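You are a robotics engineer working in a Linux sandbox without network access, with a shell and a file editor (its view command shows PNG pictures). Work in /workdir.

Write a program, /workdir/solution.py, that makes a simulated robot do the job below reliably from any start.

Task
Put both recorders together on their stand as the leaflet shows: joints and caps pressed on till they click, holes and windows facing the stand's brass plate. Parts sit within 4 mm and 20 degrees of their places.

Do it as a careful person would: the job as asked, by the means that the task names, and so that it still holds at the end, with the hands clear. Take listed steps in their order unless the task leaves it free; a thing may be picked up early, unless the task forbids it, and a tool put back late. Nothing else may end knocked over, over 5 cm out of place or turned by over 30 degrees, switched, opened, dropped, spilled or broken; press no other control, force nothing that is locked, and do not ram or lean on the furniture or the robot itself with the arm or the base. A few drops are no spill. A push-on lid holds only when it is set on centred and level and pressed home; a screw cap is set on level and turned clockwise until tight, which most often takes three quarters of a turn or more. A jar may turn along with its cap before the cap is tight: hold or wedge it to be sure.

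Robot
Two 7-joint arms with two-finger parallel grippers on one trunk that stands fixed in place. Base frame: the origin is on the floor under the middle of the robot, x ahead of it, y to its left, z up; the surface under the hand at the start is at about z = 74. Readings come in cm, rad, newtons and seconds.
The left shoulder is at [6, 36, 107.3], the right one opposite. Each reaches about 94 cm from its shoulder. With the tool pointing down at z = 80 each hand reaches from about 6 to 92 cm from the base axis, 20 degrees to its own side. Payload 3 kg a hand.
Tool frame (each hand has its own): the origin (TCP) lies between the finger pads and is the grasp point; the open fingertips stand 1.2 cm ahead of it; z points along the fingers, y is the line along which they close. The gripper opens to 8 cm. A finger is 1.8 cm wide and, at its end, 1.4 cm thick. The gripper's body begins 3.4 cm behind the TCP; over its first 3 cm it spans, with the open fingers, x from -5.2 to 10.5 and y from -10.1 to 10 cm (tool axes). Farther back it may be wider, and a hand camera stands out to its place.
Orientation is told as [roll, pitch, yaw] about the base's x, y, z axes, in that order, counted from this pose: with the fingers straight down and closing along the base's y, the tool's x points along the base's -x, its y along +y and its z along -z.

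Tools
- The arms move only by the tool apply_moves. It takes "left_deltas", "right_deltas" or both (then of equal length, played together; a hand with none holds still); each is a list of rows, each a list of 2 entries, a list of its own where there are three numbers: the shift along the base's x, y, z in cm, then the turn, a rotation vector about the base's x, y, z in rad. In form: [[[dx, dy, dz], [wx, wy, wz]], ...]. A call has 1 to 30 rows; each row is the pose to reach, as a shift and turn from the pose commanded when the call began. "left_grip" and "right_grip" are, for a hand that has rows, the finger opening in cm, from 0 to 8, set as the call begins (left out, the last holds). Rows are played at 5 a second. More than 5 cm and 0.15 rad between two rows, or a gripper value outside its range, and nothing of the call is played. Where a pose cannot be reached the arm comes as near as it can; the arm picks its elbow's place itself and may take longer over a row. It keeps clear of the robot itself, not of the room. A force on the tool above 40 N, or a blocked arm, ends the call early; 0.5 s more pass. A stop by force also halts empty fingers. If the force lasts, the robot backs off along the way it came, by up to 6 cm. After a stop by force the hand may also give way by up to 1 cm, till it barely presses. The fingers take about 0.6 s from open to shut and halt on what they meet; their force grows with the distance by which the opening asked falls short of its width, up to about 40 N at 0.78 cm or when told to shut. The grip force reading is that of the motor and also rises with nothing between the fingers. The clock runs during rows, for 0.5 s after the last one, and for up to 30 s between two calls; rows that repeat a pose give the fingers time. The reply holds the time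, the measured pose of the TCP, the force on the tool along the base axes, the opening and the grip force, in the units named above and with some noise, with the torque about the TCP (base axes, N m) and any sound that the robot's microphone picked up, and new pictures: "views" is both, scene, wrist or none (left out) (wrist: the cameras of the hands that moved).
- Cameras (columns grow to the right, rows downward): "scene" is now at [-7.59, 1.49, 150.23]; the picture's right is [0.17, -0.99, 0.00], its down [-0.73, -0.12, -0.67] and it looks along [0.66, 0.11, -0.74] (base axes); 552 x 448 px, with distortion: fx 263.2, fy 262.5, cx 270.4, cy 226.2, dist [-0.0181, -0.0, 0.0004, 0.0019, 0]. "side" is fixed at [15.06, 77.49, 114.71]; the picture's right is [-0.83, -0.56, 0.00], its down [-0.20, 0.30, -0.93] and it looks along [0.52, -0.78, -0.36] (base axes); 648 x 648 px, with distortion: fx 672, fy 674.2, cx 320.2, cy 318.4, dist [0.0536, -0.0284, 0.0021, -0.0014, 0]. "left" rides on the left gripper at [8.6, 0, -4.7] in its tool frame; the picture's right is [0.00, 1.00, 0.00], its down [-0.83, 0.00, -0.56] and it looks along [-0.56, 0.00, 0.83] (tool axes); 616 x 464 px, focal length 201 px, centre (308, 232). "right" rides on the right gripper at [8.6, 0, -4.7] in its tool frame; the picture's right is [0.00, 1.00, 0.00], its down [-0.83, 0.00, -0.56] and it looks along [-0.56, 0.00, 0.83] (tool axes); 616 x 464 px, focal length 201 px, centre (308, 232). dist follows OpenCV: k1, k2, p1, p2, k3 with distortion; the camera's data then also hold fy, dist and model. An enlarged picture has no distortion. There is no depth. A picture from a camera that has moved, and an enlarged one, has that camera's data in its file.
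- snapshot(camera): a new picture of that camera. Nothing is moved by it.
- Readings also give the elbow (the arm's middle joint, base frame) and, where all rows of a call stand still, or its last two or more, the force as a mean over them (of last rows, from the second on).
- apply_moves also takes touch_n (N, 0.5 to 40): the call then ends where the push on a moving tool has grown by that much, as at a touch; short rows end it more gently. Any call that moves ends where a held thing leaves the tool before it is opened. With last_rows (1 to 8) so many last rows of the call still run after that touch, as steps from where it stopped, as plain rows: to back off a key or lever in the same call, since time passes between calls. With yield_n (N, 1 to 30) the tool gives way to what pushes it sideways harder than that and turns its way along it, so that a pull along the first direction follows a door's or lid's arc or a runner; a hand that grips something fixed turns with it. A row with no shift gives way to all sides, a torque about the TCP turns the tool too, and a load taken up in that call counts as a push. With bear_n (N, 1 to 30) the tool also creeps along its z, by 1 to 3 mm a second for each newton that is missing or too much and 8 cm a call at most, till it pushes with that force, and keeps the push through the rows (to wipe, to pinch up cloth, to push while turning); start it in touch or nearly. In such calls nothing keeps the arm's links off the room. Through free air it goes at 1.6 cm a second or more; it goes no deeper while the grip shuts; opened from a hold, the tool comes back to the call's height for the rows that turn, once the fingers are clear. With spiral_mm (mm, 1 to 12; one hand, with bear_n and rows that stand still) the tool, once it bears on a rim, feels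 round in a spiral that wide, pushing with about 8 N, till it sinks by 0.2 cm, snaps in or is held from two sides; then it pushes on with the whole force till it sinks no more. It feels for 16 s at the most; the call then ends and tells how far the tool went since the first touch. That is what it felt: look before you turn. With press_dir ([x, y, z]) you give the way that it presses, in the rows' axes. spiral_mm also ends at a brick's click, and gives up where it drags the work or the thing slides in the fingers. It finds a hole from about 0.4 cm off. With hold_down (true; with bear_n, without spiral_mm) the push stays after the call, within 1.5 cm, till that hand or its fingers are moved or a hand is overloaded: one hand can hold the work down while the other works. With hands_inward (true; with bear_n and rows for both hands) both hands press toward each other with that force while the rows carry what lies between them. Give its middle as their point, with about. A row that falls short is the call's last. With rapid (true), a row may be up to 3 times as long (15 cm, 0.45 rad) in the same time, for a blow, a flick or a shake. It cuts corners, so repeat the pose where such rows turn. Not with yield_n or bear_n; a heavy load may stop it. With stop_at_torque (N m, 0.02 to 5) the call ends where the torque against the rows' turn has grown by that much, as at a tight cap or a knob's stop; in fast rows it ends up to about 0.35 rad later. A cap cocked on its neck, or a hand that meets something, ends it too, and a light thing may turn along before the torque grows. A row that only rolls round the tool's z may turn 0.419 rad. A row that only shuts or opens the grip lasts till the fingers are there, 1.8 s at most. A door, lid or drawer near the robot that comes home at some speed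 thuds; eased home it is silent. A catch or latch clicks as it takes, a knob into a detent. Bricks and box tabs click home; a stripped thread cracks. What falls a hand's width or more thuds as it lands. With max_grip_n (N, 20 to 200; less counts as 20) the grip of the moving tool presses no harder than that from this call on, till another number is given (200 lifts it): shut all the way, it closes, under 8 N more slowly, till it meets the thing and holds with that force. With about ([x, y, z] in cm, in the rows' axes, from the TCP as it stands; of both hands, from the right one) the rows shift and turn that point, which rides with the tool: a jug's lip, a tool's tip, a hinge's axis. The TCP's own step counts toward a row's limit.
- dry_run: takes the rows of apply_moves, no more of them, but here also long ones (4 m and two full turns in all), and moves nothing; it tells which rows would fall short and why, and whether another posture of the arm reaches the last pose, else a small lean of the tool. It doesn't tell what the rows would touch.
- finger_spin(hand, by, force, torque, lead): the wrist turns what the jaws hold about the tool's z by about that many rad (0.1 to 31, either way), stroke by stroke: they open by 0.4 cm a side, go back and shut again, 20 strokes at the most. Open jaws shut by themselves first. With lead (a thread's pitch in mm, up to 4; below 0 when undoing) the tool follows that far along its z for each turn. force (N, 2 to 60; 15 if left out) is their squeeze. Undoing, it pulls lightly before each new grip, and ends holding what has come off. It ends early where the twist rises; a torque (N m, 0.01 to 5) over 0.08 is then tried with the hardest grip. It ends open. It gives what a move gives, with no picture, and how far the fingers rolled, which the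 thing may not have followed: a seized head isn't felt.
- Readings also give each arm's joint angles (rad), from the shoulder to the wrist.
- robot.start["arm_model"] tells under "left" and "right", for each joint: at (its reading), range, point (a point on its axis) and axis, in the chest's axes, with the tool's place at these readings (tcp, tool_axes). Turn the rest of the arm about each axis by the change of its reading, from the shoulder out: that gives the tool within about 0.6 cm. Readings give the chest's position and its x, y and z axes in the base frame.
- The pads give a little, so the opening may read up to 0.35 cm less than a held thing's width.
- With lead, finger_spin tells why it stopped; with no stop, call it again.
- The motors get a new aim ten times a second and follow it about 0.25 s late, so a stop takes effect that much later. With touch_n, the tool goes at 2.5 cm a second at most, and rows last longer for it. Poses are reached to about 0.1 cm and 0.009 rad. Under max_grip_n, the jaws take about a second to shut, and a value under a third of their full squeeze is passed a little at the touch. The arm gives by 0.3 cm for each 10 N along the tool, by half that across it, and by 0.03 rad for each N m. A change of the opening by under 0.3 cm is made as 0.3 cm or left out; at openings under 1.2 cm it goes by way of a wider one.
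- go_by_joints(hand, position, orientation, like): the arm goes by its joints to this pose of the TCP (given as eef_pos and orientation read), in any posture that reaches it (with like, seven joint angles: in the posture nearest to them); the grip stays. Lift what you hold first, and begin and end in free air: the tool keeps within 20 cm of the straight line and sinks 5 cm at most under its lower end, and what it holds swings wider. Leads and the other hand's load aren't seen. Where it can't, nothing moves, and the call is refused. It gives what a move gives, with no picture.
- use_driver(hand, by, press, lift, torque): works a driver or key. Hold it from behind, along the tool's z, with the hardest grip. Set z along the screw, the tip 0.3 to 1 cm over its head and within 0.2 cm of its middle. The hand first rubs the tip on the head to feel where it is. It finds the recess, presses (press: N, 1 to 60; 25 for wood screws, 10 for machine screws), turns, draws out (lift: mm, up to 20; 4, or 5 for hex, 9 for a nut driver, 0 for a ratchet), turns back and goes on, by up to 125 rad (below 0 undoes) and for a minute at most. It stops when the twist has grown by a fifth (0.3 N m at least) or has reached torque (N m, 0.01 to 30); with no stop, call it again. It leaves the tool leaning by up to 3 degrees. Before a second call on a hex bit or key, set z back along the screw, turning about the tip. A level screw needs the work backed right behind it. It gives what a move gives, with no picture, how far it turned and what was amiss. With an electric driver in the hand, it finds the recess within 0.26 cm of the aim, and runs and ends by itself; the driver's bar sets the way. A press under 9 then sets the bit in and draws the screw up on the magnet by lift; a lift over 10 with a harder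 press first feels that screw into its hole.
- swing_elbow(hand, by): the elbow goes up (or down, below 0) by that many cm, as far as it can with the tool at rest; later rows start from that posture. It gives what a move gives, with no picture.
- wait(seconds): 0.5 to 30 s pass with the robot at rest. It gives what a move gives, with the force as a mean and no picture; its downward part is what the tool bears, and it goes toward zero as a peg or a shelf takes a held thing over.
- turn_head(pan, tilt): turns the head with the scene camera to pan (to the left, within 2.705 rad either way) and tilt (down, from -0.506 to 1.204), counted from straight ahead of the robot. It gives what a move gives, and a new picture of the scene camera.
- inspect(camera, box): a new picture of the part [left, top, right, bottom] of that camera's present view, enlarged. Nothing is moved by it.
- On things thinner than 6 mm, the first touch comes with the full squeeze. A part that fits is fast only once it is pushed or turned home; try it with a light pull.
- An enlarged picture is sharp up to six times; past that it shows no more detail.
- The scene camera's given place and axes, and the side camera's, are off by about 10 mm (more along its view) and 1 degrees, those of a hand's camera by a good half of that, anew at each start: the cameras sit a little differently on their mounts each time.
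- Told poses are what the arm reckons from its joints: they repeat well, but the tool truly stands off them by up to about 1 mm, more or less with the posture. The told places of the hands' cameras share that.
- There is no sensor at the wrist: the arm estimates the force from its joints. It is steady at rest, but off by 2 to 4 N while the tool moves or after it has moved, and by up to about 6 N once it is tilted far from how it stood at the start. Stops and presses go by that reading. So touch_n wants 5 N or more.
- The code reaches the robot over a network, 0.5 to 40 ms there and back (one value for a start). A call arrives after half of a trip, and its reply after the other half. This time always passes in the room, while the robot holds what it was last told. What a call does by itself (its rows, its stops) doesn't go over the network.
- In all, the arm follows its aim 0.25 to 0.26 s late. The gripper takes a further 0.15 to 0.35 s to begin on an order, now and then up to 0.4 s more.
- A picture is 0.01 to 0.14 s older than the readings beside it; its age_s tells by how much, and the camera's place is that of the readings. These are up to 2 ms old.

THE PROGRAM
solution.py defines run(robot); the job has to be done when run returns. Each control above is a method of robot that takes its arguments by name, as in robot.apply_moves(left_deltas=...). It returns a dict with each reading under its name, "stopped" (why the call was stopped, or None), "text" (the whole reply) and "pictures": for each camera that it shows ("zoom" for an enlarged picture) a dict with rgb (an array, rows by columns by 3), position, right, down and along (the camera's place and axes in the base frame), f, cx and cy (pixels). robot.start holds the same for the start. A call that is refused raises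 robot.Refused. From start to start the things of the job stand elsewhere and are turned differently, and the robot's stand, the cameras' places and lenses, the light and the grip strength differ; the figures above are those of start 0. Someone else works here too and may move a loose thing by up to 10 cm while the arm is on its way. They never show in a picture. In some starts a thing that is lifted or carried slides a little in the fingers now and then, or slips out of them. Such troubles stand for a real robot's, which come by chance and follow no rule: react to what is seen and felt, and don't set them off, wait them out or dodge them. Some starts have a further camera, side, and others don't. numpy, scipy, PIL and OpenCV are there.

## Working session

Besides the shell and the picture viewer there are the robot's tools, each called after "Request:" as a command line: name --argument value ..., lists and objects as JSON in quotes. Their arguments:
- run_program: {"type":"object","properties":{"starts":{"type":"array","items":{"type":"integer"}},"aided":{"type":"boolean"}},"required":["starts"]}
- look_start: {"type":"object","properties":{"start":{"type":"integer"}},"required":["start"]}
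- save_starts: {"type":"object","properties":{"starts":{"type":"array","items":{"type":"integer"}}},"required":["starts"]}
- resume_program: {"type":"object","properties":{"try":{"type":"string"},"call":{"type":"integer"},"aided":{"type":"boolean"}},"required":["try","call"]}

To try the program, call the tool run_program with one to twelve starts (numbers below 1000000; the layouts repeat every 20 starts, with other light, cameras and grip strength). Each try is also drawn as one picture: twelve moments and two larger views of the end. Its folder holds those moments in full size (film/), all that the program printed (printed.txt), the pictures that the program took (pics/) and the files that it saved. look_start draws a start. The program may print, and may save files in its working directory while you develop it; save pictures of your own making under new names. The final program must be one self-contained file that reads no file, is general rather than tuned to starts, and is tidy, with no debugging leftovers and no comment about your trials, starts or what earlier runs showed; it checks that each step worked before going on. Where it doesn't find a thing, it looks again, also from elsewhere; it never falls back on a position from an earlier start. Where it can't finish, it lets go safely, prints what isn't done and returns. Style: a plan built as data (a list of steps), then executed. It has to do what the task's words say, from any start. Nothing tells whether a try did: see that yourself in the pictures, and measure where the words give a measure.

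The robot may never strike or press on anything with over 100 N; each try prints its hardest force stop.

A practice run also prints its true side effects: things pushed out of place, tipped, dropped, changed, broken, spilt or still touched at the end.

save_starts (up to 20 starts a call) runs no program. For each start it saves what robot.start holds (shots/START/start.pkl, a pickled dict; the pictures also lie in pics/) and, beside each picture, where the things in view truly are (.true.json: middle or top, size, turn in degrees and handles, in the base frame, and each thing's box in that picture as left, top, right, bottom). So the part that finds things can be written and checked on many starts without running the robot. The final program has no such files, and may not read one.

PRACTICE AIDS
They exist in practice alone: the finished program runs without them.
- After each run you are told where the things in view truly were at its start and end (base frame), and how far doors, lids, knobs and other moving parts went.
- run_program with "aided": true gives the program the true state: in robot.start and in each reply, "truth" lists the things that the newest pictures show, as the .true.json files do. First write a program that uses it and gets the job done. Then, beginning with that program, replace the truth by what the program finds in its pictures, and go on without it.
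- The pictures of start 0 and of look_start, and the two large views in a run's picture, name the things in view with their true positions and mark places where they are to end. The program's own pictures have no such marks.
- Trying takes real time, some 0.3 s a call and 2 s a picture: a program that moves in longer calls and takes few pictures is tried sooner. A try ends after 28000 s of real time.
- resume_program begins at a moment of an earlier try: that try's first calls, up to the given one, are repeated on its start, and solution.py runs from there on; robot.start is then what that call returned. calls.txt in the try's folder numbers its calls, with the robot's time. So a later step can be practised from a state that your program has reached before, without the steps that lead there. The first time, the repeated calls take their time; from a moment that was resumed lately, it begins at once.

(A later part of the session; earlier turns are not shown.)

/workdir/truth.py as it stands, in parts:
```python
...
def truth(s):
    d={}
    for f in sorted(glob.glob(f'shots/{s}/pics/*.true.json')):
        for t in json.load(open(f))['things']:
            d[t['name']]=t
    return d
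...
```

```bash
cd /workdir; cat src/30_room.py src/35_things.py
```

```text
# ---------------------------------------------------------------- obstacles and paths

def grid(xs, ys, zs, radius):
    return [(x, y, z, radius) for x in xs for y in ys for z in zs]


# Balls (x, y, z, radius) that cover the links, each in the frame of its link.
LINK_BALLS = [
    np.array([(0, 0, 10, 7), (0, 0, 19, 6.5), (4, 0, 26, 6.5), (8.2, 5, 31.6, 6.7), (8.2, -5, 31.6, 6.7)]),
    np.array([(0, 0, -29, 6.5), (0, 0, -23, 6.3), (0, 3.5, -18, 5.6), (0, 7, -13, 4.8), (0, 8.5, -7, 5),
              (0, 8, 0, 5.8), (0, 3.5, 0, 5.8)]),
    np.array([(0, -1, 0, 5.4), (-4.4, 0, 0, 5.4), (-8.8, 0, -4.5, 5), (-8.8, 0, 0, 5), (-8.8, 0, 4, 4.8)])]
HAND_BALLS = np.array(
    grid([0], np.linspace(-8.3, 8.3, 11), [-5.2], 2.0)
    + grid([-1.2, 1.2], np.linspace(-8.3, 8.3, 8), [-5.6, -8.6], 2.1)
    + grid([-1.6, 1.6], [-1.6, 1.6], [-12.3], 2.9) + grid([0], [-7, 7], [-12.5], 3.0)
    + [(9.0, 0, -5.4, 2.7), (6.2, 0, -7.6, 1.7), (4, 0, -9, 1.7)])
FINGER_BALLS = np.array(grid([-0.62, 0, 0.62], [0.3, 1.1], [-0.5, 0.2, 0.87], 0.3)
                        + [(0, 1.3, -1.6, 1.0), (0, 1.6, -2.7, 1.25)])
JOINT_SWEEP = np.array([70, 70, 50, 50, 25, 28, 12.0])   # how far a radian of each joint may carry the hand
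SKIN = 4.0


def carried(P, balls):
    """The balls as they stand when their frame is at the poses P."""
    centres = apply(P, balls[:, :3])
    return np.concatenate([centres, np.broadcast_to(balls[:, 3:], centres.shape[:-1] + (1,))], -1)


def finger_balls(gap):
    one = FINGER_BALLS + [0, gap / 2, 0, 0]
    return np.vstack([one, one * [1, -1, 1, 1]])


def hand_balls(gap):
    return np.vstack([finger_balls(gap), HAND_BALLS])


def link_balls(kin, links):
    return np.concatenate([carried(P, balls * [1, kin.sense, 1, 1]) for P, balls in zip(links, LINK_BALLS)], -2)


def box(P, size):
    """An obstacle: a box about the origin of P."""
    return P, np.array(size, float) / 2, False


def drum(P, radius, low, high):
    """An obstacle: a cylinder on the z axis of P."""
    return P @ shift(z=(low + high) / 2), np.array([radius, radius, (high - low) / 2]), True


def clearance(balls, solids, others=None):
    """For each set of balls, the least distance (up to SKIN) to the solids and the other balls."""
    flat = balls.reshape(-1, 4)
    least = np.full(len(flat), SKIN)
    lows, highs = (flat[:, :3] - flat[:, 3:] - SKIN).T.copy(), (flat[:, :3] + flat[:, 3:] + SKIN).T.copy()

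    def within(low, high):
        near = np.flatnonzero(lows[2] < high[2])
        for k in (1, 0, 2):
            near = near[(lows[k, near] < high[k]) & (highs[k, near] > low[k])]
        return near

    for P, half, is_round in solids:
        span = abs(P[:3, :3]) @ half
        near = within(P[:3, 3] - span, P[:3, 3] + span)
        if len(near):
            local = abs((flat[near, :3] - P[:3, 3]) @ P[:3, :3])
            if is_round:
                local[:, :2] = np.hypot(local[:, 0], local[:, 1])[:, None] * [1, 0]
            d = local - half
            distance = norm(np.maximum(d, 0), axis=1) + np.minimum(d.max(1), 0)
            least[near] = np.minimum(least[near], distance - flat[near, 3])
    if others is not None:
        near = within((others[:, :3] - others[:, 3:]).min(0), (others[:, :3] + others[:, 3:]).max(0))
        for part in np.array_split(near, len(near) // 20000 + 1):
            if len(part):
                distance = (cdist(flat[part, :3], others[:, :3]) - others[:, 3]).min(1)
                least[part] = np.minimum(least[part], distance - flat[part, 3])
    return least.reshape(balls.shape[:-1]).min(-1)


class Space:
    """What one arm, with its hand and load (balls in the tool frame), has to keep clear of."""

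    def __init__(self, kin, load, solids, others):
        self.kin, self.load, self.solids, self.others = kin, load, solids, others
        self.post = [drum(pose(p=kin.shoulder), 11, -40, 7)]

    def at_tool(self, P):
        return clearance(carried(P, self.load), self.solids, self.others)

    def of_links(self, q):
        """Clearance of the links, which count as 1.5 cm thicker, and of the hand from its own arm."""
        links = self.kin.links(q)
        arm = link_balls(self.kin, links)
        hand = carried(links[3], self.load[::3])
        own = norm(hand[..., None, :3] - arm[..., None, :10, :3], axis=-1) - hand[..., None, 3] - arm[..., None, :10, 3]
        return np.minimum.reduce([clearance(arm, self.solids, self.others) - 1.5, own.min((-1, -2)),
                                  clearance(np.concatenate([hand, arm[..., 9:, :]], -2), self.post)])

    def at(self, q):
        return np.minimum(self.at_tool(self.kin.tool(q)), self.of_links(q))

    def path(self, start, goal, margin=2.0):
        """Postures to pass on a free way from start to goal, or None: a lazily checked road map."""
        kin, rng = self.kin, np.random.default_rng(1)
        ends = np.array([start, goal])
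        end_room = self.at(ends)

        def free(a, b):
            q = np.linspace(a, b, int(abs(b - a) @ JOINT_SWEEP / 1.5) + 3)
            away = abs(q[:, None] - ends) @ JOINT_SWEEP
            needed = np.minimum(margin, (end_room - 0.25 + 0.05 * away).min(1))
            return all((self.at(q[part]) >= needed[part]).all() for part in (slice(2, None, 5), slice(None)))

        if free(start, goal):
            return [goal]
        nodes = list(ends)
        for q in ends:
            P = kin.tool(q)
            for by in (7 * Z, 16 * Z, -8 * P[:3, 2], 10 * Z - 12 * P[:3, 2], 8 * Z - 15 * X):
                lifted, ok = kin.follow(q, moved(P, by))
                nodes += list(lifted[ok])
        checked = {}
        for spread in (0.25, 0.5, 0.8, 1.1):
            t = rng.random((150, 1))
            drawn = start * (1 - t) + goal * t + rng.normal(0, spread, (150, 7)) - [0, 0.3, 0, 0, 0, 0, 0]
            drawn = drawn[kin.room(drawn) > 0.1]
            nodes += list(drawn[self.at(drawn) > margin][:30])
            q = np.array(nodes)
            length = norm((q[:, None] - q) * np.sqrt(JOINT_SWEEP), axis=-1) + 2.0
            length[kin.room(q) < min(0.08, kin.room(ends).min())] = 1e6
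            for _ in range(60):
                for (a, b), ok in checked.items():
                    if not ok:
                        length[a, b] = length[b, a] = 1e6
                cost, before = dijkstra(length, indices=1, return_predecessors=True)
                if cost[0] >= 1e6:
                    break
                way = [0]
                while way[-1] != 1:
                    way.append(before[way[-1]])
                for edge in zip(way, way[1:]):
                    if edge not in checked:
                        checked[edge] = free(*q[list(edge)])
                    if not checked[edge]:
                        break
                else:
                    return list(q[way[1:]])
        return None


# ---------------------------------------------------------------- the things of the job

TABLE = 74.0
STAND_TOP = 2.6


class Thing:
    """A thing in the room: its looks, the obstacles it makes, and its pose once it is found."""

    def __init__(self, name, shape, blocks=(), pivot=0.0):
        self.name, self.shape, self.blocks = name, shape, list(blocks)
        self.pivot = pivot      # height on its axis about which turns are told
        self.pose = None
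        self.marks = True       # whether its turn about its axis is known
        self.support = 0.0      # the share of its edges that the last fit bore out
        self.seen = 0           # how many edge points that fit had in sight

    @property
    def middle(self):
        return at(self.pose, self.pivot * Z)

    def solids(self, P=None):
        P = self.pose if P is None else P
        return [] if P is None else [(P @ place, half, is_round) for place, half, is_round in self.blocks]


class Part(Thing):
    """A recorder part: z runs from its lower end up its axis, and its holes or window face along x."""

    def __init__(self, name, profile, sites, holes=(), window=None):
        shape = Shape()
        shape.lathe(profile)
        self.profile = np.array(profile, float)[:, :2]
        self.length, self.radius = self.profile.max(0)
        self.sites = sites      # heights at which the pads get a good hold
        for z, raised, rings in holes:
            shape.hole(z, self.radius_at(z) + raised, rings)
        if window:
            height, half_width, low, high, inside, outside = window
            shape.patch((height, 0, (low + high) / 2), Y * half_width, Z * (high - low) / 2, inside, outside, mark=True)
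        self.keyed = bool(holes or window)
        cuts = np.linspace(0, self.length, int(self.length / 4.6) + 2 + self.keyed)
        blocks = [drum(pose(), self.radius_at(np.linspace(a, b, 40)).max(), a, b) for a, b in zip(cuts, cuts[1:])]
        super().__init__(name, shape, blocks, self.length / 2)
        self.marks = False

    def radius_at(self, z):
        return np.interp(z, self.profile[:, 0] + np.arange(len(self.profile)) * 1e-6, self.profile[:, 1])

    def balls(self):
        z = np.linspace(0.6, self.length - 0.6, int(self.length / 0.9) + 1)
        radii = self.radius_at(z[:, None] + np.linspace(-0.6, 0.6, 7)).max(1)
        return np.c_[np.zeros((len(z), 2)), z, radii]


def make_parts():
    B, C, K, H = BROWN, CREAM, BLACK, HOLLOW

    def ringed(radius, width=0.158):
        return [(radius, K, C), (radius + width, C, B)]

    return [
        Part("cream body",
             [(0, 0, H), (0, .4, K), (0, 1.22, K), (.22, 1.22, K), (1.0, .905, C), (2.62, .8, C), (3.23, .995, C),
              (4.02, .995, C), (4.44, .815, C), (15.69, .955, C), (15.69, .745, CORK), (16.9, .745, CORK),
              (16.9, 0, CORK)],
             sites=(7.3, 9.5, 11.9, 14.6),
             holes=[(3.62, 0, [(.246, K, C)])] + [(5.835 + 1.558 * k, 0, [(.293, K, C)]) for k in range(6)]),
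        Part("cream head",
             [(0, 0, H), (0, .705, K), (0, 1.015, K), (.21, 1.157, K), (1.22, 1.157, K), (1.64, 1.024, C),
              (1.95, .98, C), (5.76, .93, K), (6.0, 1.096, K), (6.685, 1.096, K), (6.785, .894, K), (7.54, .874, K),
              (8.9, .577, K), (8.9, 0, K)],
             sites=(0.8, 2.9, 3.78, 6.35), window=(.96, .422, 3.625, 5.544, K, C)),
        Part("cream cap",
             [(0, 0, H), (0, .936, C), (0, 1.132, C), (2.556, 1.086, C), (2.7, .927, C), (2.7, 0, C)],
             sites=(0.3, 1.35, 2.3)),
        Part("brown foot",
             [(0, 0, H), (0, .528, C), (0, 1.6, C), (.41, 1.6, C), (1.206, 1.144, B), (2.98, .947, B), (3.59, 1.068, B),
              (4.095, 1.349, B), (5.49, 1.349, C), (5.8, 1.204, C), (5.8, .907, H), (5.8, 0, H)],
             sites=(2.5, 4.8), holes=[(4.74, 0, ringed(.23, .122))]),
        Part("brown body",
             [(0, 0, CORK), (0, .793, CORK), (1.275, .793, B), (1.275, .976, B), (16.4, 1.177, B), (16.4, .977, CORK),
              (18, .977, CORK), (18, 0, CORK)],
             sites=(6.3, 8.4, 10.5, 12.5, 15.3),
             holes=[(z, .04, ringed(r)) for z, r in ((3.275, .185), (5.285, .26), (7.295, .211), (9.51, .286),
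                                                     (11.53, .286), (13.55, .236))]),
        Part("brown head",
             [(0, 0, H), (0, 1.065, C), (0, 1.3, C), (.305, 1.556, C), (1.73, 1.556, C), (2.216, 1.343, B),
              (2.61, 1.242, B), (7.595, 1.196, C), (7.985, 1.484, C), (8.8, 1.484, C), (8.9, 1.229, C),
              (10.02, 1.183, C), (11.7, .833, C), (11.7, 0, C)],
             sites=(1.05, 3.7, 5.15, 8.55), window=(1.272, .559, 4.79, 6.823, C, B)),
        Part("brown cap",
             [(0, 0, H), (0, 1.244, B), (0, 1.472, B), (3.36, 1.413, B), (3.5, 1.26, B), (3.5, 0, B)],
             sites=(0.5, 1.75, 2.8))]


PEGS = {"thin peg": (5.01, 0.795, 0.327), "thick peg": (-5.01, 0.795, 0.427)}   # x and y on the stand, radius
PEG_HEIGHT = 3.15


def make_stand():
    """The stand's frame lies on the table, with the brass plate toward -y."""
    shape = Shape()
    shape.slab(10.0, 4.485, 0.72, STAND_TOP + 0.03, 0.25, WOOD, WOOD)
    shape.patch((0, -3.215, STAND_TOP + 0.03), X * 3.02, Y * 0.713, BRASS, WOOD)
    blocks = [box(shift(z=STAND_TOP / 2), (20, 9, STAND_TOP))]
    for x, y, radius in PEGS.values():
        low, top = STAND_TOP + 0.03, STAND_TOP + PEG_HEIGHT
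        shape.lathe([(low, 0, CORK), (low, radius, CORK), (top - 0.1, radius, CORK), (top, radius - 0.1, CORK),
                     (top, 0, CORK)], (x, y, 0))
        blocks.append(drum(shift(x, y), radius, low, top))
    return Thing("stand", shape, blocks, STAND_TOP)


def make_board(name, cradles):
    """A parts board; cradles are (x, y, half the gap between the two posts, their height)."""
    shape = Shape()
    shape.slab(9.5, 11.0, 0, 0.6, 0, SLATE, CORK)
    posts = [box(shift(x + side * (gap + 0.2), y, height / 2), (0.4, 0.8, height))
             for x, y, gap, height in cradles for side in (1, -1)]
    return Thing(name, shape, [box(shift(z=0.3), (19, 22, 0.6))] + posts)


def make_boards():
    return [make_board("sopranino board", [(5.96, -3.0, .87, 2.4), (5.96, 5.2, .96, 2.4),
                                           (-5.04, 1.8, 1.0, 2.4), (-5.04, 4.75, .97, 2.4)]),
            make_board("descant board", [(-4.53, -6.0, 1.04, 2.7), (-4.53, 4.9, 1.18, 2.7),
                                         (4.46, 1.8, 1.27, 2.7), (4.46, 5.5, 1.23, 2.7)])]


def make_fingers(gap):
    """What a hand's camera sees of its own pads and of the edge of the hand, in the tool frame."""
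    shape = Shape()
    for side in (1, -1):
        def line(a, b, normal_a, normal_b, into, colour, count):
            ends = [np.array([x, side * (y + gap / 2), z]) for x, y, z in (a, b)]
            shape.line(*ends, normal_a, normal_b, into, BLACK, colour, count)

        line((.875, .967, -.3), (.875, .965, .62), X, X, -side * Y, PALE, 8)
        line((.7, .802, -.678), (-.6, .802, -.678), -Z, -Z, -side * Y, PALE, 6)
        line((.875, .2, .922), (.875, .85, .922), X, Z, -Z, BLACK, 5)
        line((-.716, .2, -.678), (-.716, .75, -.678), -Z, -X, X, BLACK, 5)
        for colour, points in ((BLACK, product([.875], (.2, .5, .85), (-.45, .15, .75))),
                               (BLACK, product((-.5, .3), (.2, .7), [-.678])),
                               (PALE, product([.875], [1.17], (-.4, -.1, .2, .5))),
                               (PALE, product((-.3, .4), (1.05, 1.3), [-.8]))):
            shape.sample([(x, side * (y + gap / 2), z) for x, y, z in points], X, colour)
    shape.line((1.615, -3.5, -3.536), (1.615, 3.5, -3.536), X, Z, -Z, PALE, PALE, 16, weight=0.5)
    return Thing("fingers", shape)
```

```bash
cd /workdir; cat src/40_vision.py src/45_search.py
```

```text
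# ---------------------------------------------------------------- pictures and edge fitting

def signature(rgb):
    """Log brightness and two log colour ratios."""
    g = np.log(np.asarray(rgb, np.float32) + 8)
    return np.stack([g.mean(-1), g[..., 0] - g[..., 1], g[..., 2] - g[..., 1]], -1)


class View:
    """A picture without distortion, and where it was taken from."""

    def __init__(self, picture, told, error):
        self.rgb = np.asarray(picture["rgb"], np.float32)
        self.f, self.centre = picture["f"], np.array([picture["cx"], picture["cy"]]) - 0.5
        self.told, self.error = told, error     # the camera's pose as reckoned, and what corrects it
        self.screens = []                       # obstacles that may hide things, each with its owner

    @property
    def pose(self):
        return self.told @ self.error

    def pixels(self, local):
        return self.f * local[..., :2] / np.maximum(local[..., 2:], 1e-3) + self.centre

    def project(self, points):
        return self.pixels(apply(inv(self.pose), points))

    def inside(self, uv, border=2):
        return ((uv > border) & (uv < np.array(self.rgb.shape[1::-1]) - 1 - border)).all(-1)

    def colours(self, uv):
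        flat = uv.reshape(len(uv), -1, 2).astype(np.float32)
        return cv2.remap(self.rgb, flat, None, cv2.INTER_LINEAR, borderMode=cv2.BORDER_REPLICATE).reshape(*uv.shape[:-1], 3)

    def screened(self, points, owner=None):
        return screened(self.pose[:3, 3], points, [solid for thing, solid in self.screens if thing is not owner])


def screened(eyes, points, solids):
    """Which of the points lie behind one of the solids, these taken as boxes."""
    if not solids or not len(points):
        return np.zeros(len(points), bool)
    back = inv(np.array([P for P, _, _ in solids]))
    half = np.array([half * ([0.85, 0.85, 1] if is_round else 1) for _, half, is_round in solids])[:, None]
    eye = apply(back, np.atleast_2d(eyes))
    ray = apply(back, points) - eye + 1e-9
    enter, leave = ((-half * np.sign(ray) - eye) / ray).max(-1), ((half * np.sign(ray) - eye) / ray).min(-1)
    return ((enter < leave) & (enter > 0) & ((1 - enter) * norm(ray, axis=-1) > 0.05)).any(0)


class Lines:
    """Short lines across a thing's edges in a view, with the evidence for an edge along each."""
    STEPS = np.arange(-24, 25)

    def __init__(self, view, thing, reach):
        self.view, self.thing = view, thing
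        to_camera = inv(view.pose) @ thing.pose
        eye = inv(to_camera)[:3, 3]
        rows = thing.shape.edges(eye, thing.marks)
        self.index = np.flatnonzero(rows[:, 10])
        local = apply(to_camera, rows[self.index, :3])
        self.index = self.index[view.inside(view.pixels(local), 5) & (local[:, 2] > 1)]
        self.index = self.index[~view.screened(apply(thing.pose, rows[self.index, :3]), thing)]
        rows = rows[self.index]
        self.points, self.weight = rows[:, :3], rows[:, 10]
        if not len(rows):
            return
        local = apply(to_camera, self.points)
        self.start = view.pixels(local)
        along, inward = (view.pixels(apply(to_camera, self.points + 0.01 * rows[:, k:k + 3])) - self.start for k in (3, 6))
        along = unit(along)
        self.normal = along[:, ::-1] * [1, -1]
        self.normal *= -np.sign((self.normal * inward).sum(1, keepdims=True) + 1e-12)
        scale = view.f / local[:, 2]
        self.step = np.maximum(0.5, reach * scale / 20)
        self.size = self.step / scale
        sideways = np.linspace(-1, 1, 5) * np.clip(0.09 * scale, 1, 6)[:, None]
        uv = (self.start[:, None, None] + (self.step[:, None] * self.STEPS)[..., None, None] * self.normal[:, None, None]
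              + sideways[:, None, :, None] * along[:, None, None])
        rgb = view.colours(uv).mean(2)
        slope = gaussian_filter1d(rgb, 1.5, axis=1, order=1, mode="nearest") * 3.8
        grey = slope.mean(-1)
        self.strength = (np.hypot(grey, 2.5 * norm(slope - grey[..., None], axis=-1))
                         / (rgb.mean(-1).mean(1, keepdims=True) + 40))
        within = signature(rgb[:, np.maximum(np.arange(len(self.STEPS)) - 4, 0)])
        expected = self.palette(to_camera, eye)[rows[:, 9].astype(int)][:, None]
        mismatch = np.nan_to_num((((within - expected) / [0.5, 0.09, 0.09]) ** 2).sum(-1), nan=1.0)
        s = self.strength
        peak = np.pad((s[:, 1:-1] >= s[:, :-2]) & (s[:, 1:-1] > s[:, 2:]), ((0, 0), (1, 1)))
        self.evidence = peak * s ** 2 / (s ** 2 + 0.07 ** 2) * (0.25 + 0.75 * np.exp(-mismatch / 2))
        below, above = np.roll(s, 1, 1), np.roll(s, -1, 1)
        self.place = self.STEPS + peak * np.clip((above - below) / (2 * (2 * s - above - below) + 1e-9), -0.5, 0.5)

    def palette(self, to_camera, eye):
        """The thing's colours as this picture shows them."""
        samples = self.thing.shape.samples
        uv = self.view.pixels(apply(to_camera, samples[:, :3]))
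        good = self.view.inside(uv) & ((unit(eye - samples[:, :3]) * samples[:, 3:6]).sum(1) > 0.4)
        good[good] = ~self.view.screened(apply(self.thing.pose, samples[good, :3]), self.thing)
        palette = np.full((HOLLOW + 1, 3), np.nan)
        for colour in np.unique(samples[good, 6]).astype(int):
            palette[colour] = np.median(signature(self.view.colours(uv[good & (samples[:, 6] == colour)])), 0)
        return palette

    def linearised(self):
        """Where the edges now lie along the lines (in steps), and how that changes with thing and camera."""
        view = self.view
        to_camera = inv(view.pose) @ self.thing.pose
        local = apply(to_camera, self.points)
        place = ((view.pixels(local) - self.start) * self.normal).sum(1) / self.step
        g = np.c_[self.normal, -(self.normal * local[:, :2]).sum(1) / local[:, 2]] * (view.f / local[:, 2] / self.step)[:, None]
        own = g @ to_camera[:3, :3]
        return place, np.c_[own, np.cross(self.points - self.thing.pivot * Z, own)], -np.c_[g, np.cross(local, g)]

    def matched(self, place, width):
        """For each line, the offset to the edge that most likely belongs to it, and the trust in it."""
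        offset = self.place - place[:, None]
        likely = self.evidence * np.exp(-0.5 * (offset / width[:, None]) ** 2)
        best = likely.argmax(1)[:, None]
        return np.take_along_axis(offset, best, 1)[:, 0], np.take_along_axis(likely, best, 1)[:, 0]

    def agreement(self, places, width):
        """The summed evidence for each of many sets of edge places."""
        table = gaussian_filter1d(self.evidence, width, axis=1, mode="constant") * width * 2.5
        column = np.clip(np.rint(places).astype(int) - self.STEPS[0], 0, len(self.STEPS) - 1)
        return np.minimum(table, 1)[np.arange(len(table)), column] @ self.weight


def fit(pairs, doubts, reaches=(0.6, 0.25, 0.1), cameras=(0.02, 0.0005)):
    """Moves things and cameras till the edges agree in all (view, thing) pairs; returns each thing's covariance.

    doubts tells how far off each thing may be, along and about its own axes, and cameras the same for
    every camera. Views that share one error array move together."""
    errors = {id(view.error): view.error for view, _ in pairs}
    blocks = {key: slice(6 * k, 6 * k + 6) for k, key in enumerate([*doubts, *errors])}
    doubt = np.concatenate([*doubts.values(), *[np.repeat(cameras, 3)] * len(errors)]) + 1e-6
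    total = np.zeros(len(doubt))

    def system(lines):
        place, by_thing, by_camera = lines.linearised()
        J = np.zeros((len(place), len(doubt)))
        J[:, blocks[lines.thing]], J[:, blocks[id(lines.view.error)]] = by_thing, by_camera
        return place, J

    def advance(step):
        total[:] += step
        for thing in doubts:
            thing.pose = thing.pose @ shift(z=thing.pivot) @ twist(step[blocks[thing]]) @ shift(z=-thing.pivot)
        for key, error in errors.items():
            error[:] = error @ twist(step[blocks[key]])

    def best_of_trials(found):
        rng, step = np.random.default_rng(0), np.zeros(len(doubt))
        linear = [(lines, system(lines)[1]) for lines in found]
        for spread, width in ((1.0, 3.0), (0.5, 2.0), (0.25, 1.5), (0.12, 1.2)):
            for block in blocks.values():
                touched = [(lines, J) for lines, J in linear if J[:, block].any()]
                if touched and doubt[block].max() > 0.03:
                    trials = np.tile(step, (500, 1))
                    trials[1:, block] += rng.normal(0, spread, (499, 6)) * doubt[block] * rng.random((499, 1)) ** 0.5
                    score = sum(lines.agreement(trials @ J.T, width) for lines, J in touched)
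                    step = trials[np.argmax(score - 0.5 * (((total + trials) / doubt) ** 2).sum(1))]
        return step

    for reach in reaches:
        found = [lines for lines in (Lines(view, thing, reach) for view, thing in pairs) if len(lines.points)]
        if reach > 0.3:
            advance(best_of_trials(found))
        for width in (5, 3.5, 2.5, 2):
            H, b = np.diag(doubt ** -2.0), -total / doubt ** 2
            for lines in found:
                place, J = system(lines)
                offset, trust = lines.matched(place, np.maximum(width, 0.025 / lines.size))
                noise = np.hypot(0.02 / lines.size, np.maximum(0.4 / lines.step, 0.5))
                w = trust * lines.weight / noise ** 2 / max(1, len(place) / 60)
                H, b = H + J.T @ (J * w[:, None]), b + J.T @ (w * offset)
            advance(np.linalg.solve(H, b))
    for thing in doubts:
        trust = [lines.matched(lines.linearised()[0], np.maximum(2.5, 0.035 / lines.size))[1]
                 for lines in found if lines.thing is thing]
        thing.seen = sum(map(len, trust))
        thing.support = float(np.mean(np.concatenate(trust) > 0.2)) if thing.seen else 0.0
    covariance = inv(H)
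    return {thing: covariance[blocks[thing], blocks[thing]] for thing in doubts}


def fit_camera_to_fingers(pairs):
    """Corrects the error that the views share: by the dark pads on their pale fingers, then by their edges."""
    across, along = np.arange(-2.16, 2.2, 0.12), np.arange(-3.2, 3.2, 0.16)
    shifts = np.array(list(product(across, across, along)))
    contrast = -0.02 * (shifts ** 2).sum(1)
    for view, fingers in pairs:
        samples = fingers.shape.samples
        local = apply(inv(view.told) @ fingers.pose, samples[:, :3])
        for part in np.array_split(np.arange(len(shifts)), 4):
            level = signature(view.colours(view.pixels(local - shifts[part, None])))[..., 0]
            contrast[part] += level[:, samples[:, 6] == PALE].mean(1) - level[:, samples[:, 6] == BLACK].mean(1)
    pairs[0][0].error[:] = pose(p=shifts[contrast.argmax()])
    for reaches in ((0.4, 0.25), (0.15, 0.1)):
        fit(pairs, {fingers: np.zeros(6) for _, fingers in pairs}, reaches, cameras=(0.15, 0.008))
    return min(fingers.support for _, fingers in pairs) > 0.65


# ---------------------------------------------------------------- finding things by their colours

# Signatures of the materials against the table top: (colours that look so, mean, spread).
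TONES = [([PALE], (-0.05, 0, 0), (0.3, 0.012, 0.016)), ([PALE], (-0.6, 0, -0.005), (0.3, 0.016, 0.022)),
         ([SLATE], (-0.8, -0.052, 0.076), (0.3, 0.018, 0.022)), ([BLACK], (-1.4, 0.005, 0.035), (0.25, 0.025, 0.035)),
         ([CORK], (-0.6, 0.195, -0.3), (0.3, 0.035, 0.045)), ([BRASS], (-0.6, 0.21, -0.65), (0.3, 0.04, 0.15)),
         ([WOOD], (-0.95, 0.27, -0.19), (0.22, 0.05, 0.055)), ([CREAM], (-0.2, 0.04, -0.093), (0.35, 0.016, 0.026)),
         ([BROWN], (-1.3, 0.28, -0.1), (0.28, 0.08, 0.04)), ([BROWN], (-0.8, 0.14, -0.06), (0.25, 0.04, 0.035)),
         ([BROWN, HOLLOW], (-2.3, 0.33, -0.13), (0.4, 0.16, 0.08)),
         ([CREAM, HOLLOW], (-1.05, 0.05, -0.115), (0.3, 0.022, 0.035))]
SPOTS = np.array(list(product(np.arange(26, 96, 0.7), np.arange(-66, 62, 0.7), [TABLE + 2])))


class Scan:
    """A view of the table with a map for each colour: from -1 (not that colour) to 1, and 0 where unknown."""

    def __init__(self, view):
        self.view = view
        tones = signature(cv2.GaussianBlur(view.rgb, (0, 0), 0.8))
        uv = view.project(SPOTS[(SPOTS[:, 0] < 80) & (abs(SPOTS[:, 1]) < 50)] - 2 * Z)
        table = signature(view.colours(uv[view.inside(uv)]))
        tones -= np.median(table[table[:, 0] > np.percentile(table[:, 0], 70) - 0.35], 0)
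        like = np.zeros((HOLLOW + 1,) + tones.shape[:2], np.float32)
        total = 0.002
        for colours, mean, spread in TONES:
            one = (1 + (((tones - np.float32(mean)) / np.float32(spread)) ** 2).sum(-1) / 8) ** -5
            like[colours] += one
            total += one
        self.maps = np.pad(np.clip(3 * like / total - 1, -1, 1), ((0, 0), (1, 1), (1, 1)))
        for thing, solid in view.screens:
            if thing is None:
                self.blank(solid)

    def blank(self, solid, limit=None):
        """Makes the place of a solid unknown or, with a limit, caps what it can count for."""
        P, half, is_round = solid
        ring = rot(2, np.arange(12) * np.pi / 6)[:, :2, 0] if is_round else list(product((-1, 1), repeat=2))
        corners = np.array([(x, y, z) for x, y in ring for z in (-1, 1)]) * (half + 0.15)
        local = apply(inv(self.view.pose) @ P, corners)
        if local[:, 2].min() > 0.5:
            mask = np.zeros(self.maps.shape[1:], np.uint8)
            cv2.fillConvexPoly(mask, cv2.convexHull(np.int32(self.view.pixels(local) + 1.5)), 1)
            self.maps[:, mask > 0] = 0 if limit is None else np.minimum(self.maps[:, mask > 0], limit)

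    def lookup(self, maps, colours, local):
        uv = np.clip(self.view.pixels(local) + 1.5, 0, np.array(maps.shape[:0:-1]) - 1).astype(np.int32)
        return maps[colours, uv[..., 1], uv[..., 0]]

    def nearby(self, colours, width, points):
        """The share of these colours within about width cm of each point, or -1 out of sight."""
        local = apply(inv(self.view.pose), points)
        size = int(width * self.view.f / norm(self.view.pose[:3, 3] - points, axis=1).min()) | 1
        share = cv2.blur(np.float32(self.maps[list(colours)].max(0) > 0), (size, size))
        return np.where(self.view.inside(self.view.pixels(local)), self.lookup(share[None], 0, local), -1)

    def score(self, samples, poses):
        """For each pose, the summed agreement of the samples that face the camera, and their summed weight."""
        to_camera = np.float32(inv(self.view.pose) @ poses)
        local = np.float32(apply(to_camera, samples[:, :3]))
        facing = np.maximum(0, -(unit(to_camera[:, :3, 3])[:, None] @ to_camera[:, :3, :3])[:, 0] @ samples[:, 3:6].T)
        match = self.lookup(self.maps, samples[:, 6].astype(int), local)
        return (facing * match).sum(1), (facing * (match != 0)).sum(1)


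def resting_poses(thing):
    """Ways in which the thing may rest, about the origin of the table plane."""
    turns = spin(np.arange(24) * np.pi / 12)
    if not isinstance(thing, Part):
        return turns @ shift(z=TABLE)
    lying = [turns @ frame(X, Z, (-thing.pivot, 0, TABLE + thing.radius + lift)) for lift in (0.2, 1.2)]
    standing = [[shift(z=TABLE + lift), frame(-Z, X, Z * (TABLE + lift + thing.length))] for lift in (0, 0.6, 2.6)]
    return np.concatenate(lying + standing)


def search(thing, scans, count=3):
    """The poses at which the thing's colours agree best with the scans, as (agreement, pose), best first."""
    loose, samples = isinstance(thing, Part), thing.shape.samples
    colours = np.bincount(samples[:, 6].astype(int), minlength=HOLLOW + 1)
    own = np.flatnonzero(colours > 0.1 * len(samples)) if loose else [colours.argmax()]

    def judge(poses, in_sight, total):
        match, weight = np.sum([scan.score(part, poses) for scan, part in zip(scans, in_sight)], 0)
        return match / (0.7 * weight + 0.06 * total * min(2, len(scans)))

    shares = np.array([scan.nearby(own, 2 if loose else 7, SPOTS) for scan in scans])
    share = np.maximum(shares, 0).sum(0) / np.maximum(1, (shares >= 0).sum(0))
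    on_table = np.max([scan.nearby((PALE, SLATE), 16, SPOTS) for scan in scans], 0) > 0.2
    seeds = SPOTS[(share > 0.3) & on_table] * [1, 1, 0]
    rng = np.random.default_rng(0)
    seeds = seeds[rng.permutation(len(seeds))[:900 if loose else 500]]
    if not len(seeds):
        return []
    few = samples[rng.permutation(len(samples))[:90]] if loose else samples
    poses = np.concatenate([moved(np.broadcast_to(P, (len(seeds), 4, 4)), seeds) for P in resting_poses(thing)])
    scores = np.concatenate([judge(part, [few] * len(scans), len(few))
                             for part in np.array_split(poses, len(poses) // 4000 + 1)])
    middles, pointers = at(poses, thing.pivot * Z), poses[:, :3, 2 if loose else 0]
    spread = [0.4, 0.4, 0.4, 0.12 + 0.3 / thing.pivot, 0.12 + 0.3 / thing.pivot, 0] if loose else [1, 1, 0, 0, 0, 0.15]
    found = []
    for _ in range(count + 6):
        best = scores.argmax()
        P = poses[best]
        scores[(norm(middles - middles[best], axis=1) < (2.5 if loose else 8))
               & (pointers @ pointers[best] > (0.6 if loose else 0.9))] = -9
        for scale in (1, 0.8, 0.6, 0.4, 0.3, 0.2):
            steps = rng.normal(0, scale, (120, 6)) * spread
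            steps[0] = 0
            trials = (P @ shift(z=thing.pivot) @ pose(Rotation.from_rotvec(steps[:, 3:]).as_matrix(), steps[:, :3])
                      @ shift(z=-thing.pivot))
            eyes = [at(inv(P), scan.view.pose[:3, 3]) for scan in scans]
            rating = judge(trials, [samples[~thing.shape.hidden(samples[:, :3], eye)] for eye in eyes], len(samples))
            top = np.argsort(-rating)[:6]
            P = P @ shift(z=thing.pivot) @ twist(steps[top].mean(0)) @ shift(z=-thing.pivot)
        found.append((float(rating.max()), P))
    return sorted(found, key=lambda entry: -entry[0])[:count]
```

```bash
cd /workdir; cat src/60_arm.py; cat dev/mk.sh dev/log.py dev/s1.py dev/lib.py dev/sv.py dev/t.py
```

```text
# ---------------------------------------------------------------- one arm with its hand and camera

class Arm:
    """Moves one arm clear of all that the cell knows of, and takes pictures with its camera."""

    def __init__(self, cell, name):
        self.cell, self.name = cell, name
        start = cell.reading
        self.kin = Kinematics(start["arm_model"][name], np.array(start["chest position"]))
        self.side = np.sign(self.kin.shoulder[1])
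        picture = start["pictures"].get(name) or cell.call("snapshot", camera=name)["pictures"][name]
        self.mount = inv(self.pose) @ frame(picture["along"], picture["right"], picture["position"])
        self.error = np.eye(4)      # the camera's true pose against that mount
        self.focal, self.centre = picture["f"], np.array([picture["cx"], picture["cy"]])
        self.size = np.array(np.shape(picture["rgb"])[1::-1])
        self.held, self.grasp = None, None      # the part in the fingers, and the tool's pose in its frame

    def read(self, what):
        return np.array(self.cell.reading[f"{self.name}_{what}"], float)

    @property
    def pose(self):
        return from_angles(self.read("eef_pos"), self.read("orientation"))

    @property
    def q(self):
        return self.read("joint angles")

    @property
    def gap(self):
        return float(self.read("finger_gap"))

    @property
    def other(self):
        return next(arm for arm in self.cell.arms if arm is not self)

    def load(self):
        """The hand and what it holds, as balls in the tool frame."""
        balls = hand_balls(self.gap)
        return np.vstack([balls, carried(inv(self.grasp), self.held.balls())]) if self.held else balls

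    def balls(self, q=None, load=None):
        links = self.kin.links(self.q if q is None else q)
        return np.vstack([link_balls(self.kin, links), carried(links[3], self.load() if load is None else load)])

    def space(self, load=None, without=()):
        return Space(self.kin, self.load() if load is None else load, self.cell.solids(without), self.other.balls())

    def screens(self):
        """Boxes for the hand and for the links, which may hide things from a camera."""
        P, reach = self.pose, self.gap / 2
        boxes = [box(P @ shift(z=-7), (5, 21, 7)), box(P @ shift(9, 0, -6), (4, 9, 4))]
        for side in (1, -1):
            boxes += [box(P @ shift(0, side * (reach + 0.65), 0.15), (1.9, 1.5, 2.0)),
                      box(P @ shift(0, side * (reach + 1.4), -2.2), (2.2, 2.4, 2.8))]
        links = link_balls(self.kin, self.kin.links(self.q))
        return boxes + [box(pose(P[:3, :3], ball[:3]), [1.6 * ball[3]] * 3) for ball in links[7:]]

    # ---- moving

    def travel(self, goal, without=()):
        """Goes by the joints to a posture, along a free way."""
        way = self.space(without=without).path(self.q, goal)
        if way is None:
            raise Trouble(f"the {self.name} arm finds no free way")
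        for stop in way:
            for q in np.linspace(self.q, stop, int(abs(stop - self.q).max() / 1.3) + 2)[1:]:
                P = self.kin.tool(q)
                reply = self.cell.call("go_by_joints", hand=self.name, position=P[:3, 3].tolist(),
                                       orientation=to_angles(P), like=q.tolist())
                if reply["stopped"]:
                    raise Trouble(f"the {self.name} arm was stopped: {reply['stopped']}")

    def rows(self, steps, grip=None, **options):
        """Plays shifts and turns, counted from the pose last commanded."""
        options[f"{self.name}_deltas"] = [[list(map(float, row[:3])), list(map(float, row[3:]))] for row in steps]
        if grip is not None:
            options[f"{self.name}_grip"] = float(np.clip(grip, 0, 8))
        return self.cell.call("apply_moves", **options)

    def glide(self, P, pace=1.5, **options):
        """Goes straight to the pose P, by pace cm a row at the most; tells whether it got there unhindered."""
        while True:
            now = self.pose
            way = np.r_[P[:3, 3] - now[:3, 3], rotvec(P[:3, :3] @ now[:3, :3].T)]
            count = int(max(norm(way[:3]) / pace, norm(way[3:]) / 0.08)) + 1
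            if self.rows(np.outer(np.arange(1, count + 1)[:30] / count, way), **options)["stopped"]:
                return False
            if count <= 30:
                return norm(self.pose[:3, 3] - P[:3, 3]) < 0.6

    def grip(self, gap, **options):
        return self.rows(np.zeros((5, 6)), gap, **options)

    # ---- looking

    def picture(self, box):
        picture = self.cell.call("inspect", camera=self.name, box=[int(v) for v in box])["pictures"]["zoom"]
        view = View(picture, self.pose @ self.mount, self.error.copy())
        view.screens = [(thing, solid) for thing in self.cell.things for solid in thing.solids()]
        view.screens += [(None, solid) for solid in self.screens()[:1] + self.screens()[2:6] + self.other.screens()]
        return view

    def look(self, points, margin=1.5):
        """An enlarged picture that holds the points with that many cm to spare."""
        local = apply(inv(self.pose @ self.mount @ self.error), np.atleast_2d(points))
        scale = self.focal / np.maximum(local[:, 2:], 2)
        uv = local[:, :2] * scale + self.centre
        low, high = np.maximum(uv - margin * scale, 0).min(0), np.minimum(uv + margin * scale, self.size).max(0)
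        half = self.size / 2 * np.clip(((high - low) / self.size).max(), 1 / 6, 1)
        middle = np.clip((low + high) / 2, half, self.size - half)
        return self.picture(np.r_[middle - half, middle + half])

    def bring_camera(self, point, way, distance, sight=None, avoid=()):
        """Takes the camera to a free place from which it sees the point (and those of sight), as near
        to the given way from it as it can, and well apart from the ways to avoid."""
        rng = np.random.default_rng(len(avoid))
        ways = unit(unit(way) + rng.normal(0, 1, (400, 3)) * rng.uniform(0.05, 0.9, (400, 1)))
        eyes = point + ways * distance * rng.uniform(0.95, 1.15, (400, 1))
        cost = 6 * angle_between(ways, way) + sum(12 * np.maximum(0, 0.7 - angle_between(ways, w)) for w in avoid)
        sight = np.atleast_2d(point if sight is None else sight)
        solids = self.cell.solids() + self.other.screens()
        blocked = [screened(eyes, p + 1.8 * unit(eyes - p), solids) for p in sight]
        cost += 8 * np.mean(blocked, 0)
        poses = frame(-ways, rng.normal(size=(400, 3)), eyes) @ pose(rot(0, -0.15)) @ inv(self.mount)
        space = self.space()
        free = space.at_tool(poses) > 2.2
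        self.travel_to_any(poses[free], cost[free], space)
        return unit(at(self.pose, self.mount[:3, 3]) - point)

    def travel_to_any(self, poses, costs, space):
        """Goes to the cheapest of the poses that can be reached."""
        index, q = self.kin.postures(poses, 12)
        cost = costs[index] + self.strain(q) + norm(q - self.q, axis=1)
        order = np.argsort(cost)[:1500]
        q = q[order][space.of_links(q[order]) > 1] if len(order) else q
        for goal in q[[0, len(q) // 8, len(q) // 3]] if len(q) else []:
            try:
                return self.travel(goal)
            except Trouble as trouble:
                if "stopped" in str(trouble):
                    raise
        raise Trouble(f"the {self.name} arm cannot get there")

    def strain(self, q):
        """A cost for postures near the joints' stops, with a low elbow or with an upright upper arm."""
        elbow = at(self.kin.links(q)[0], self.kin.upper)
        return (10 * np.maximum(0, 0.45 - self.kin.room(q)) + 0.08 * np.maximum(0, 125 - elbow[..., 2])
                + 3 * np.maximum(0, 0.2 - abs(q[..., 1])))

    def park(self):
        """Goes aside and up, out of the other arm's way."""
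        P = pose(TOOL_DOWN, [36, 40 * self.side, 112])
        if norm(self.pose[:3, 3] - P[:3, 3]) > 3:
            self.travel_to_any(P[None], np.zeros(1), self.space())

    def calibrate(self):
        """Finds where the camera truly sits from pictures of the hand's own pads; returns those pictures."""
        pairs = []
        for gap in (2.5, 8.0):
            self.grip(gap)
            view, fingers = self.picture(np.r_[self.centre - [150, -8], self.centre + [150, 232]]), make_fingers(self.gap)
            view.error, view.screens, fingers.pose = self.error, [], self.pose
            pairs.append((view, fingers))
        for reaches in ((1.6, 0.6), (0.4, 0.15)):
            fit(pairs, {fingers: np.zeros(6) for _, fingers in pairs}, reaches, cameras=(0.6, 0.008))
        return pairs


#!/bin/sh
# mk.sh X.py [last module]: experiment build
cd /workdir; cat $(ls src/[0-9]*.py | awk -v m="src/${2:-99}" '$0<m') dev/log.py dev/$1 > solution.py

# ======== development log
import pickle as _pk, time as _time, traceback as _tb, warnings as _w
np.set_printoptions(precision=3, suppress=True, linewidth=170)
def dump(name, obj): _pk.dump(obj, open(name + '.pkl', 'wb'))
class Cell:
    def __init__(self, robot):
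        self.robot, self.reading = robot, robot.start
        self.things = []
        self.arms = [Arm(self, n) for n in ("left", "right")]
    def call(self, tool, **a):
        r = getattr(self.robot, tool)(**a)
        if "left_eef_pos" in r: self.reading = r
        return r
    def solids(self, without=()):
        return [box(shift(80, 0, 75), (300, 300, 12)), box(shift(80, -63, 100), (300, 10, 300)), box(shift(100, 0, 87), (50, 200, 28)), box(shift(-10, 0, 120), (24, 24, 90))]
def run(robot):
    c = Cell(robot); out = {'truth': robot.start['truth'], 'views': [], 'fingers': {}, 'err': {}}
    def pack(v): return dict(rgb=v.rgb.astype(np.uint8), f=v.f, centre=v.centre, told=v.told, screens=[s for _, s in v.screens])
    for a in c.arms:
        a.park(); p = a.calibrate(); print(a.name, a.error[:3, 3], rotvec(a.error[:3, :3]), [f.support for _, f in p])
        out['fingers'][a.name] = [(pack(v), f.pose, g) for (v, f), g in zip(p, (2.5, 8))]; out['err'][a.name] = a.error.copy()
    for a in c.arms:
        s = a.side
        for way in ((-.1, .15 * s, 1), (-.75, -.35 * s, 1)):
            p = np.array([64, 22 * s, 75.])
            w = a.bring_camera(p, way, 44); print(w, a.q)
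            v = a.look(p + np.array([[x, y, 0] for x in (-20, 20) for y in (-24, 24)]), 0); out['views'].append((a.name, pack(v)))
        a.park()
    out['truth1'] = c.reading.get('truth')
    dump('survey', out)
import glob,pickle,sys,time,warnings
warnings.simplefilter('ignore')
for _f in sorted(glob.glob('/workdir/src/[0-9]*.py')): exec(compile(open(_f).read(),_f,'exec'))
from PIL import Image
np.set_printoptions(precision=3,suppress=True,linewidth=170)
def overlay(view,bodies,scale=1,reach=.1,gamma=.75):
    im=(255*(np.clip(view.rgb,0,255)/255.)**gamma).astype(np.uint8); im=cv2.resize(im,None,fx=scale,fy=scale,interpolation=cv2.INTER_CUBIC)
    for b in bodies:
        l=Lines(view,b,reach)
        if not len(l.points): continue
        off,tr=l.matched(np.zeros(len(l.points)),np.maximum(2.5,.035/l.size))
        for p,n,t in zip(l.start,l.normal,tr):
            a=((p+.5)*scale-.5); tt=n[::-1]*[1,-1]*2
            cv2.line(im,tuple(np.rint((a-tt)*16).astype(int)),tuple(np.rint((a+tt)*16).astype(int)),(0,255,0) if t>.2 else (255,0,0),1,cv2.LINE_AA,4)
    return im
def sheet(ims,out='/tmp/a.png',cols=3,w=616):
    h=int(w*464/616); W=Image.new('RGB',(cols*w,((len(ims)+cols-1)//cols)*h))
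    for i,im in enumerate(ims):
        im=Image.fromarray(im); im.thumbnail((w,h),Image.LANCZOS); W.paste(im,((i%cols)*w,(i//cols)*h))
    W.save(out)
from lib import *
NAMES={'cream body':'cream body joint','cream head':'cream head joint','brown body':'brown body joint','brown head':'brown head joint','brown foot':'brown foot joint','cream cap':'cream mouthpiece cap','brown cap':'brown mouthpiece cap','stand':'recorder stand','sopranino board':'sopranino parts board','descant board':'descant parts board'}
def mkview(p,err):
    v=View(dict(rgb=p['rgb'],f=p['f'],cx=p['centre'][0]+.5,cy=p['centre'][1]+.5),p['told'],err); v.screens=[(None,s) for s in p['screens']]; return v
def true_pose(thing,t):
    c=np.array(t['centre']); a=np.radians(t['yaw'])
    if not isinstance(thing,Part): return pose(rot(2,a),[c[0],c[1],74])
    return pose(rot(2,a)@rot(0,np.radians(t['tilt'])*(-1 if 'body' in thing.name or 'head' in thing.name else 1))@rot(2,-np.pi/2),c)@shift(z=-thing.length/2)
def world(tr):
    tr={t['name']:t for t in tr} if isinstance(tr,list) else tr
    things=[make_stand()]+make_boards()+make_parts()
    for th in things: th.pose=true_pose(th,tr[NAMES[th.name]]) if NAMES[th.name] in tr else None
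    return things
SURVEYS=sorted(glob.glob('/workdir/runs/01[345]_*/survey.pkl'))
from sv import *
errs=pickle.load(open('errs.pkl','rb'))
for f in SURVEYS:
    d=pickle.load(open(f,'rb')); true=world(d['truth']); t0=time.time()
    scans=[Scan(mkview(p,errs[f,n])) for n,p in d['views']]; o=[]
    order=[0,3,7,4,8,6,9,5]
    for k in order:
        th=true[k]; P0=th.pose.copy(); m0=th.middle; c=[]
        for s,P in search(th,scans,4):
            th.pose=P; vs=[sc.view for sc in scans]
            for v in vs: v.error=v.error.copy()
            fit([(v,th) for v in vs],{th:np.array([.2,.2,.2,.25/th.pivot,.25/th.pivot,0]) if k else np.array([.3,.3,0,0,0,.03])},(.5,.25))
            c.append((s+th.support,s,th.support,th.pose))
        c.sort(key=lambda x:-x[0]); tot,s,sup,P=c[0]
        e=norm(at(P,th.pivot*Z)-m0); ax=2 if k else 0; a=np.degrees(angle_between(P[:3,ax],P0[:3,ax]))
        other=[x[0] for x in c if norm(at(x[3],th.pivot*Z)-m0)>3]; flip=[x[0] for x in c if P[:3,ax]@x[3][:3,ax]<.7 and norm(at(x[3],th.pivot*Z)-m0)<3]
        if k in(6,9,5) or e>.3 or a>3: o.append('%s%s %.2f %.2f e%.1f %3d (%.1f %.1f)'%(th.name[0],th.name[6:7],s,sup,e,a,max(other,default=0),max(flip,default=0)))
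        for sc in scans:
            sc.view.screens+=[(th,so) for so in th.solids(P)]
            for so in th.solids(P): sc.blank(so,0.3 if k==0 else None)
    print(f.split('/')[3][9:],' | '.join(o),round(time.time()-t0),flush=True)
```

View /workdir/start0/pics/000_side.png

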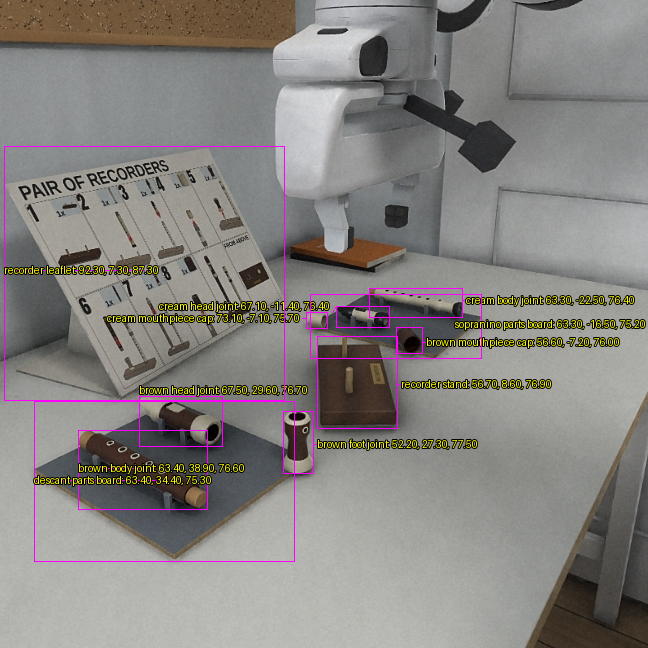

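```bash
cd /workdir; cat truth.py; python3 -c "
from truth import truth
import numpy as np
t=truth(0)
print(t if not isinstance(t,dict) else list(t.keys()))
" | head -30; ls runs; ls dev
```

```text
import json,glob,pickle
def truth(s):
    d={}
    for f in sorted(glob.glob(f'shots/{s}/pics/*.true.json')):
        for t in json.load(open(f))['things']:
            d[t['name']]=t
    return d
if __name__=='__main__':
  for s in range(20):
    st=pickle.load(open(f'shots/{s}/start.pkl','rb'))
    print('---',s,list(st['pictures']),st['left_eef_pos'],st['right_eef_pos'],st['chest position'],st['head pan, tilt'])
    for n,t in sorted(truth(s).items()):
        print('  %-24s'%n,t['centre'],t['size'],t['yaw'],t['tilt'],t['foot_top_z'])
['recorder stand', 'cream body joint', 'brown foot joint', 'cream head joint', 'cream mouthpiece cap', 'brown body joint', 'brown head joint', 'brown mouthpiece cap', 'sopranino parts board', 'descant parts board', 'recorder leaflet']
002_start0
003_start4
004_start0
005_start0
006_start0
007_start0
008_start0
009_start0
010_start0
011_start0
012_start0
012_start3
013_start1
013_start2
014_start23
014_start24
014_start25
014_start26
014_start27
014_start28
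014_start29
014_start30
014_start31
014_start32
014_start33
014_start34
015_start20
015_start35
015_start36
015_start37
015_start38
015_start39
ba.py
ba2.py
ba3.py
ba4.py
ba5.py
ba5b.py
cams012.pkl
cur.py
e1.py
e2.py
e3.py
e4.py
e5.py
e6.py
e7.py
e8.py
errs.pkl
geo.py
home.py
lib.py
log.py
mk.sh
mont.py
par.json
par_new.json
rect.py
s1.py
sv.py
t.py
t2.py
x0.py
xlib.py
xlib2.py
```

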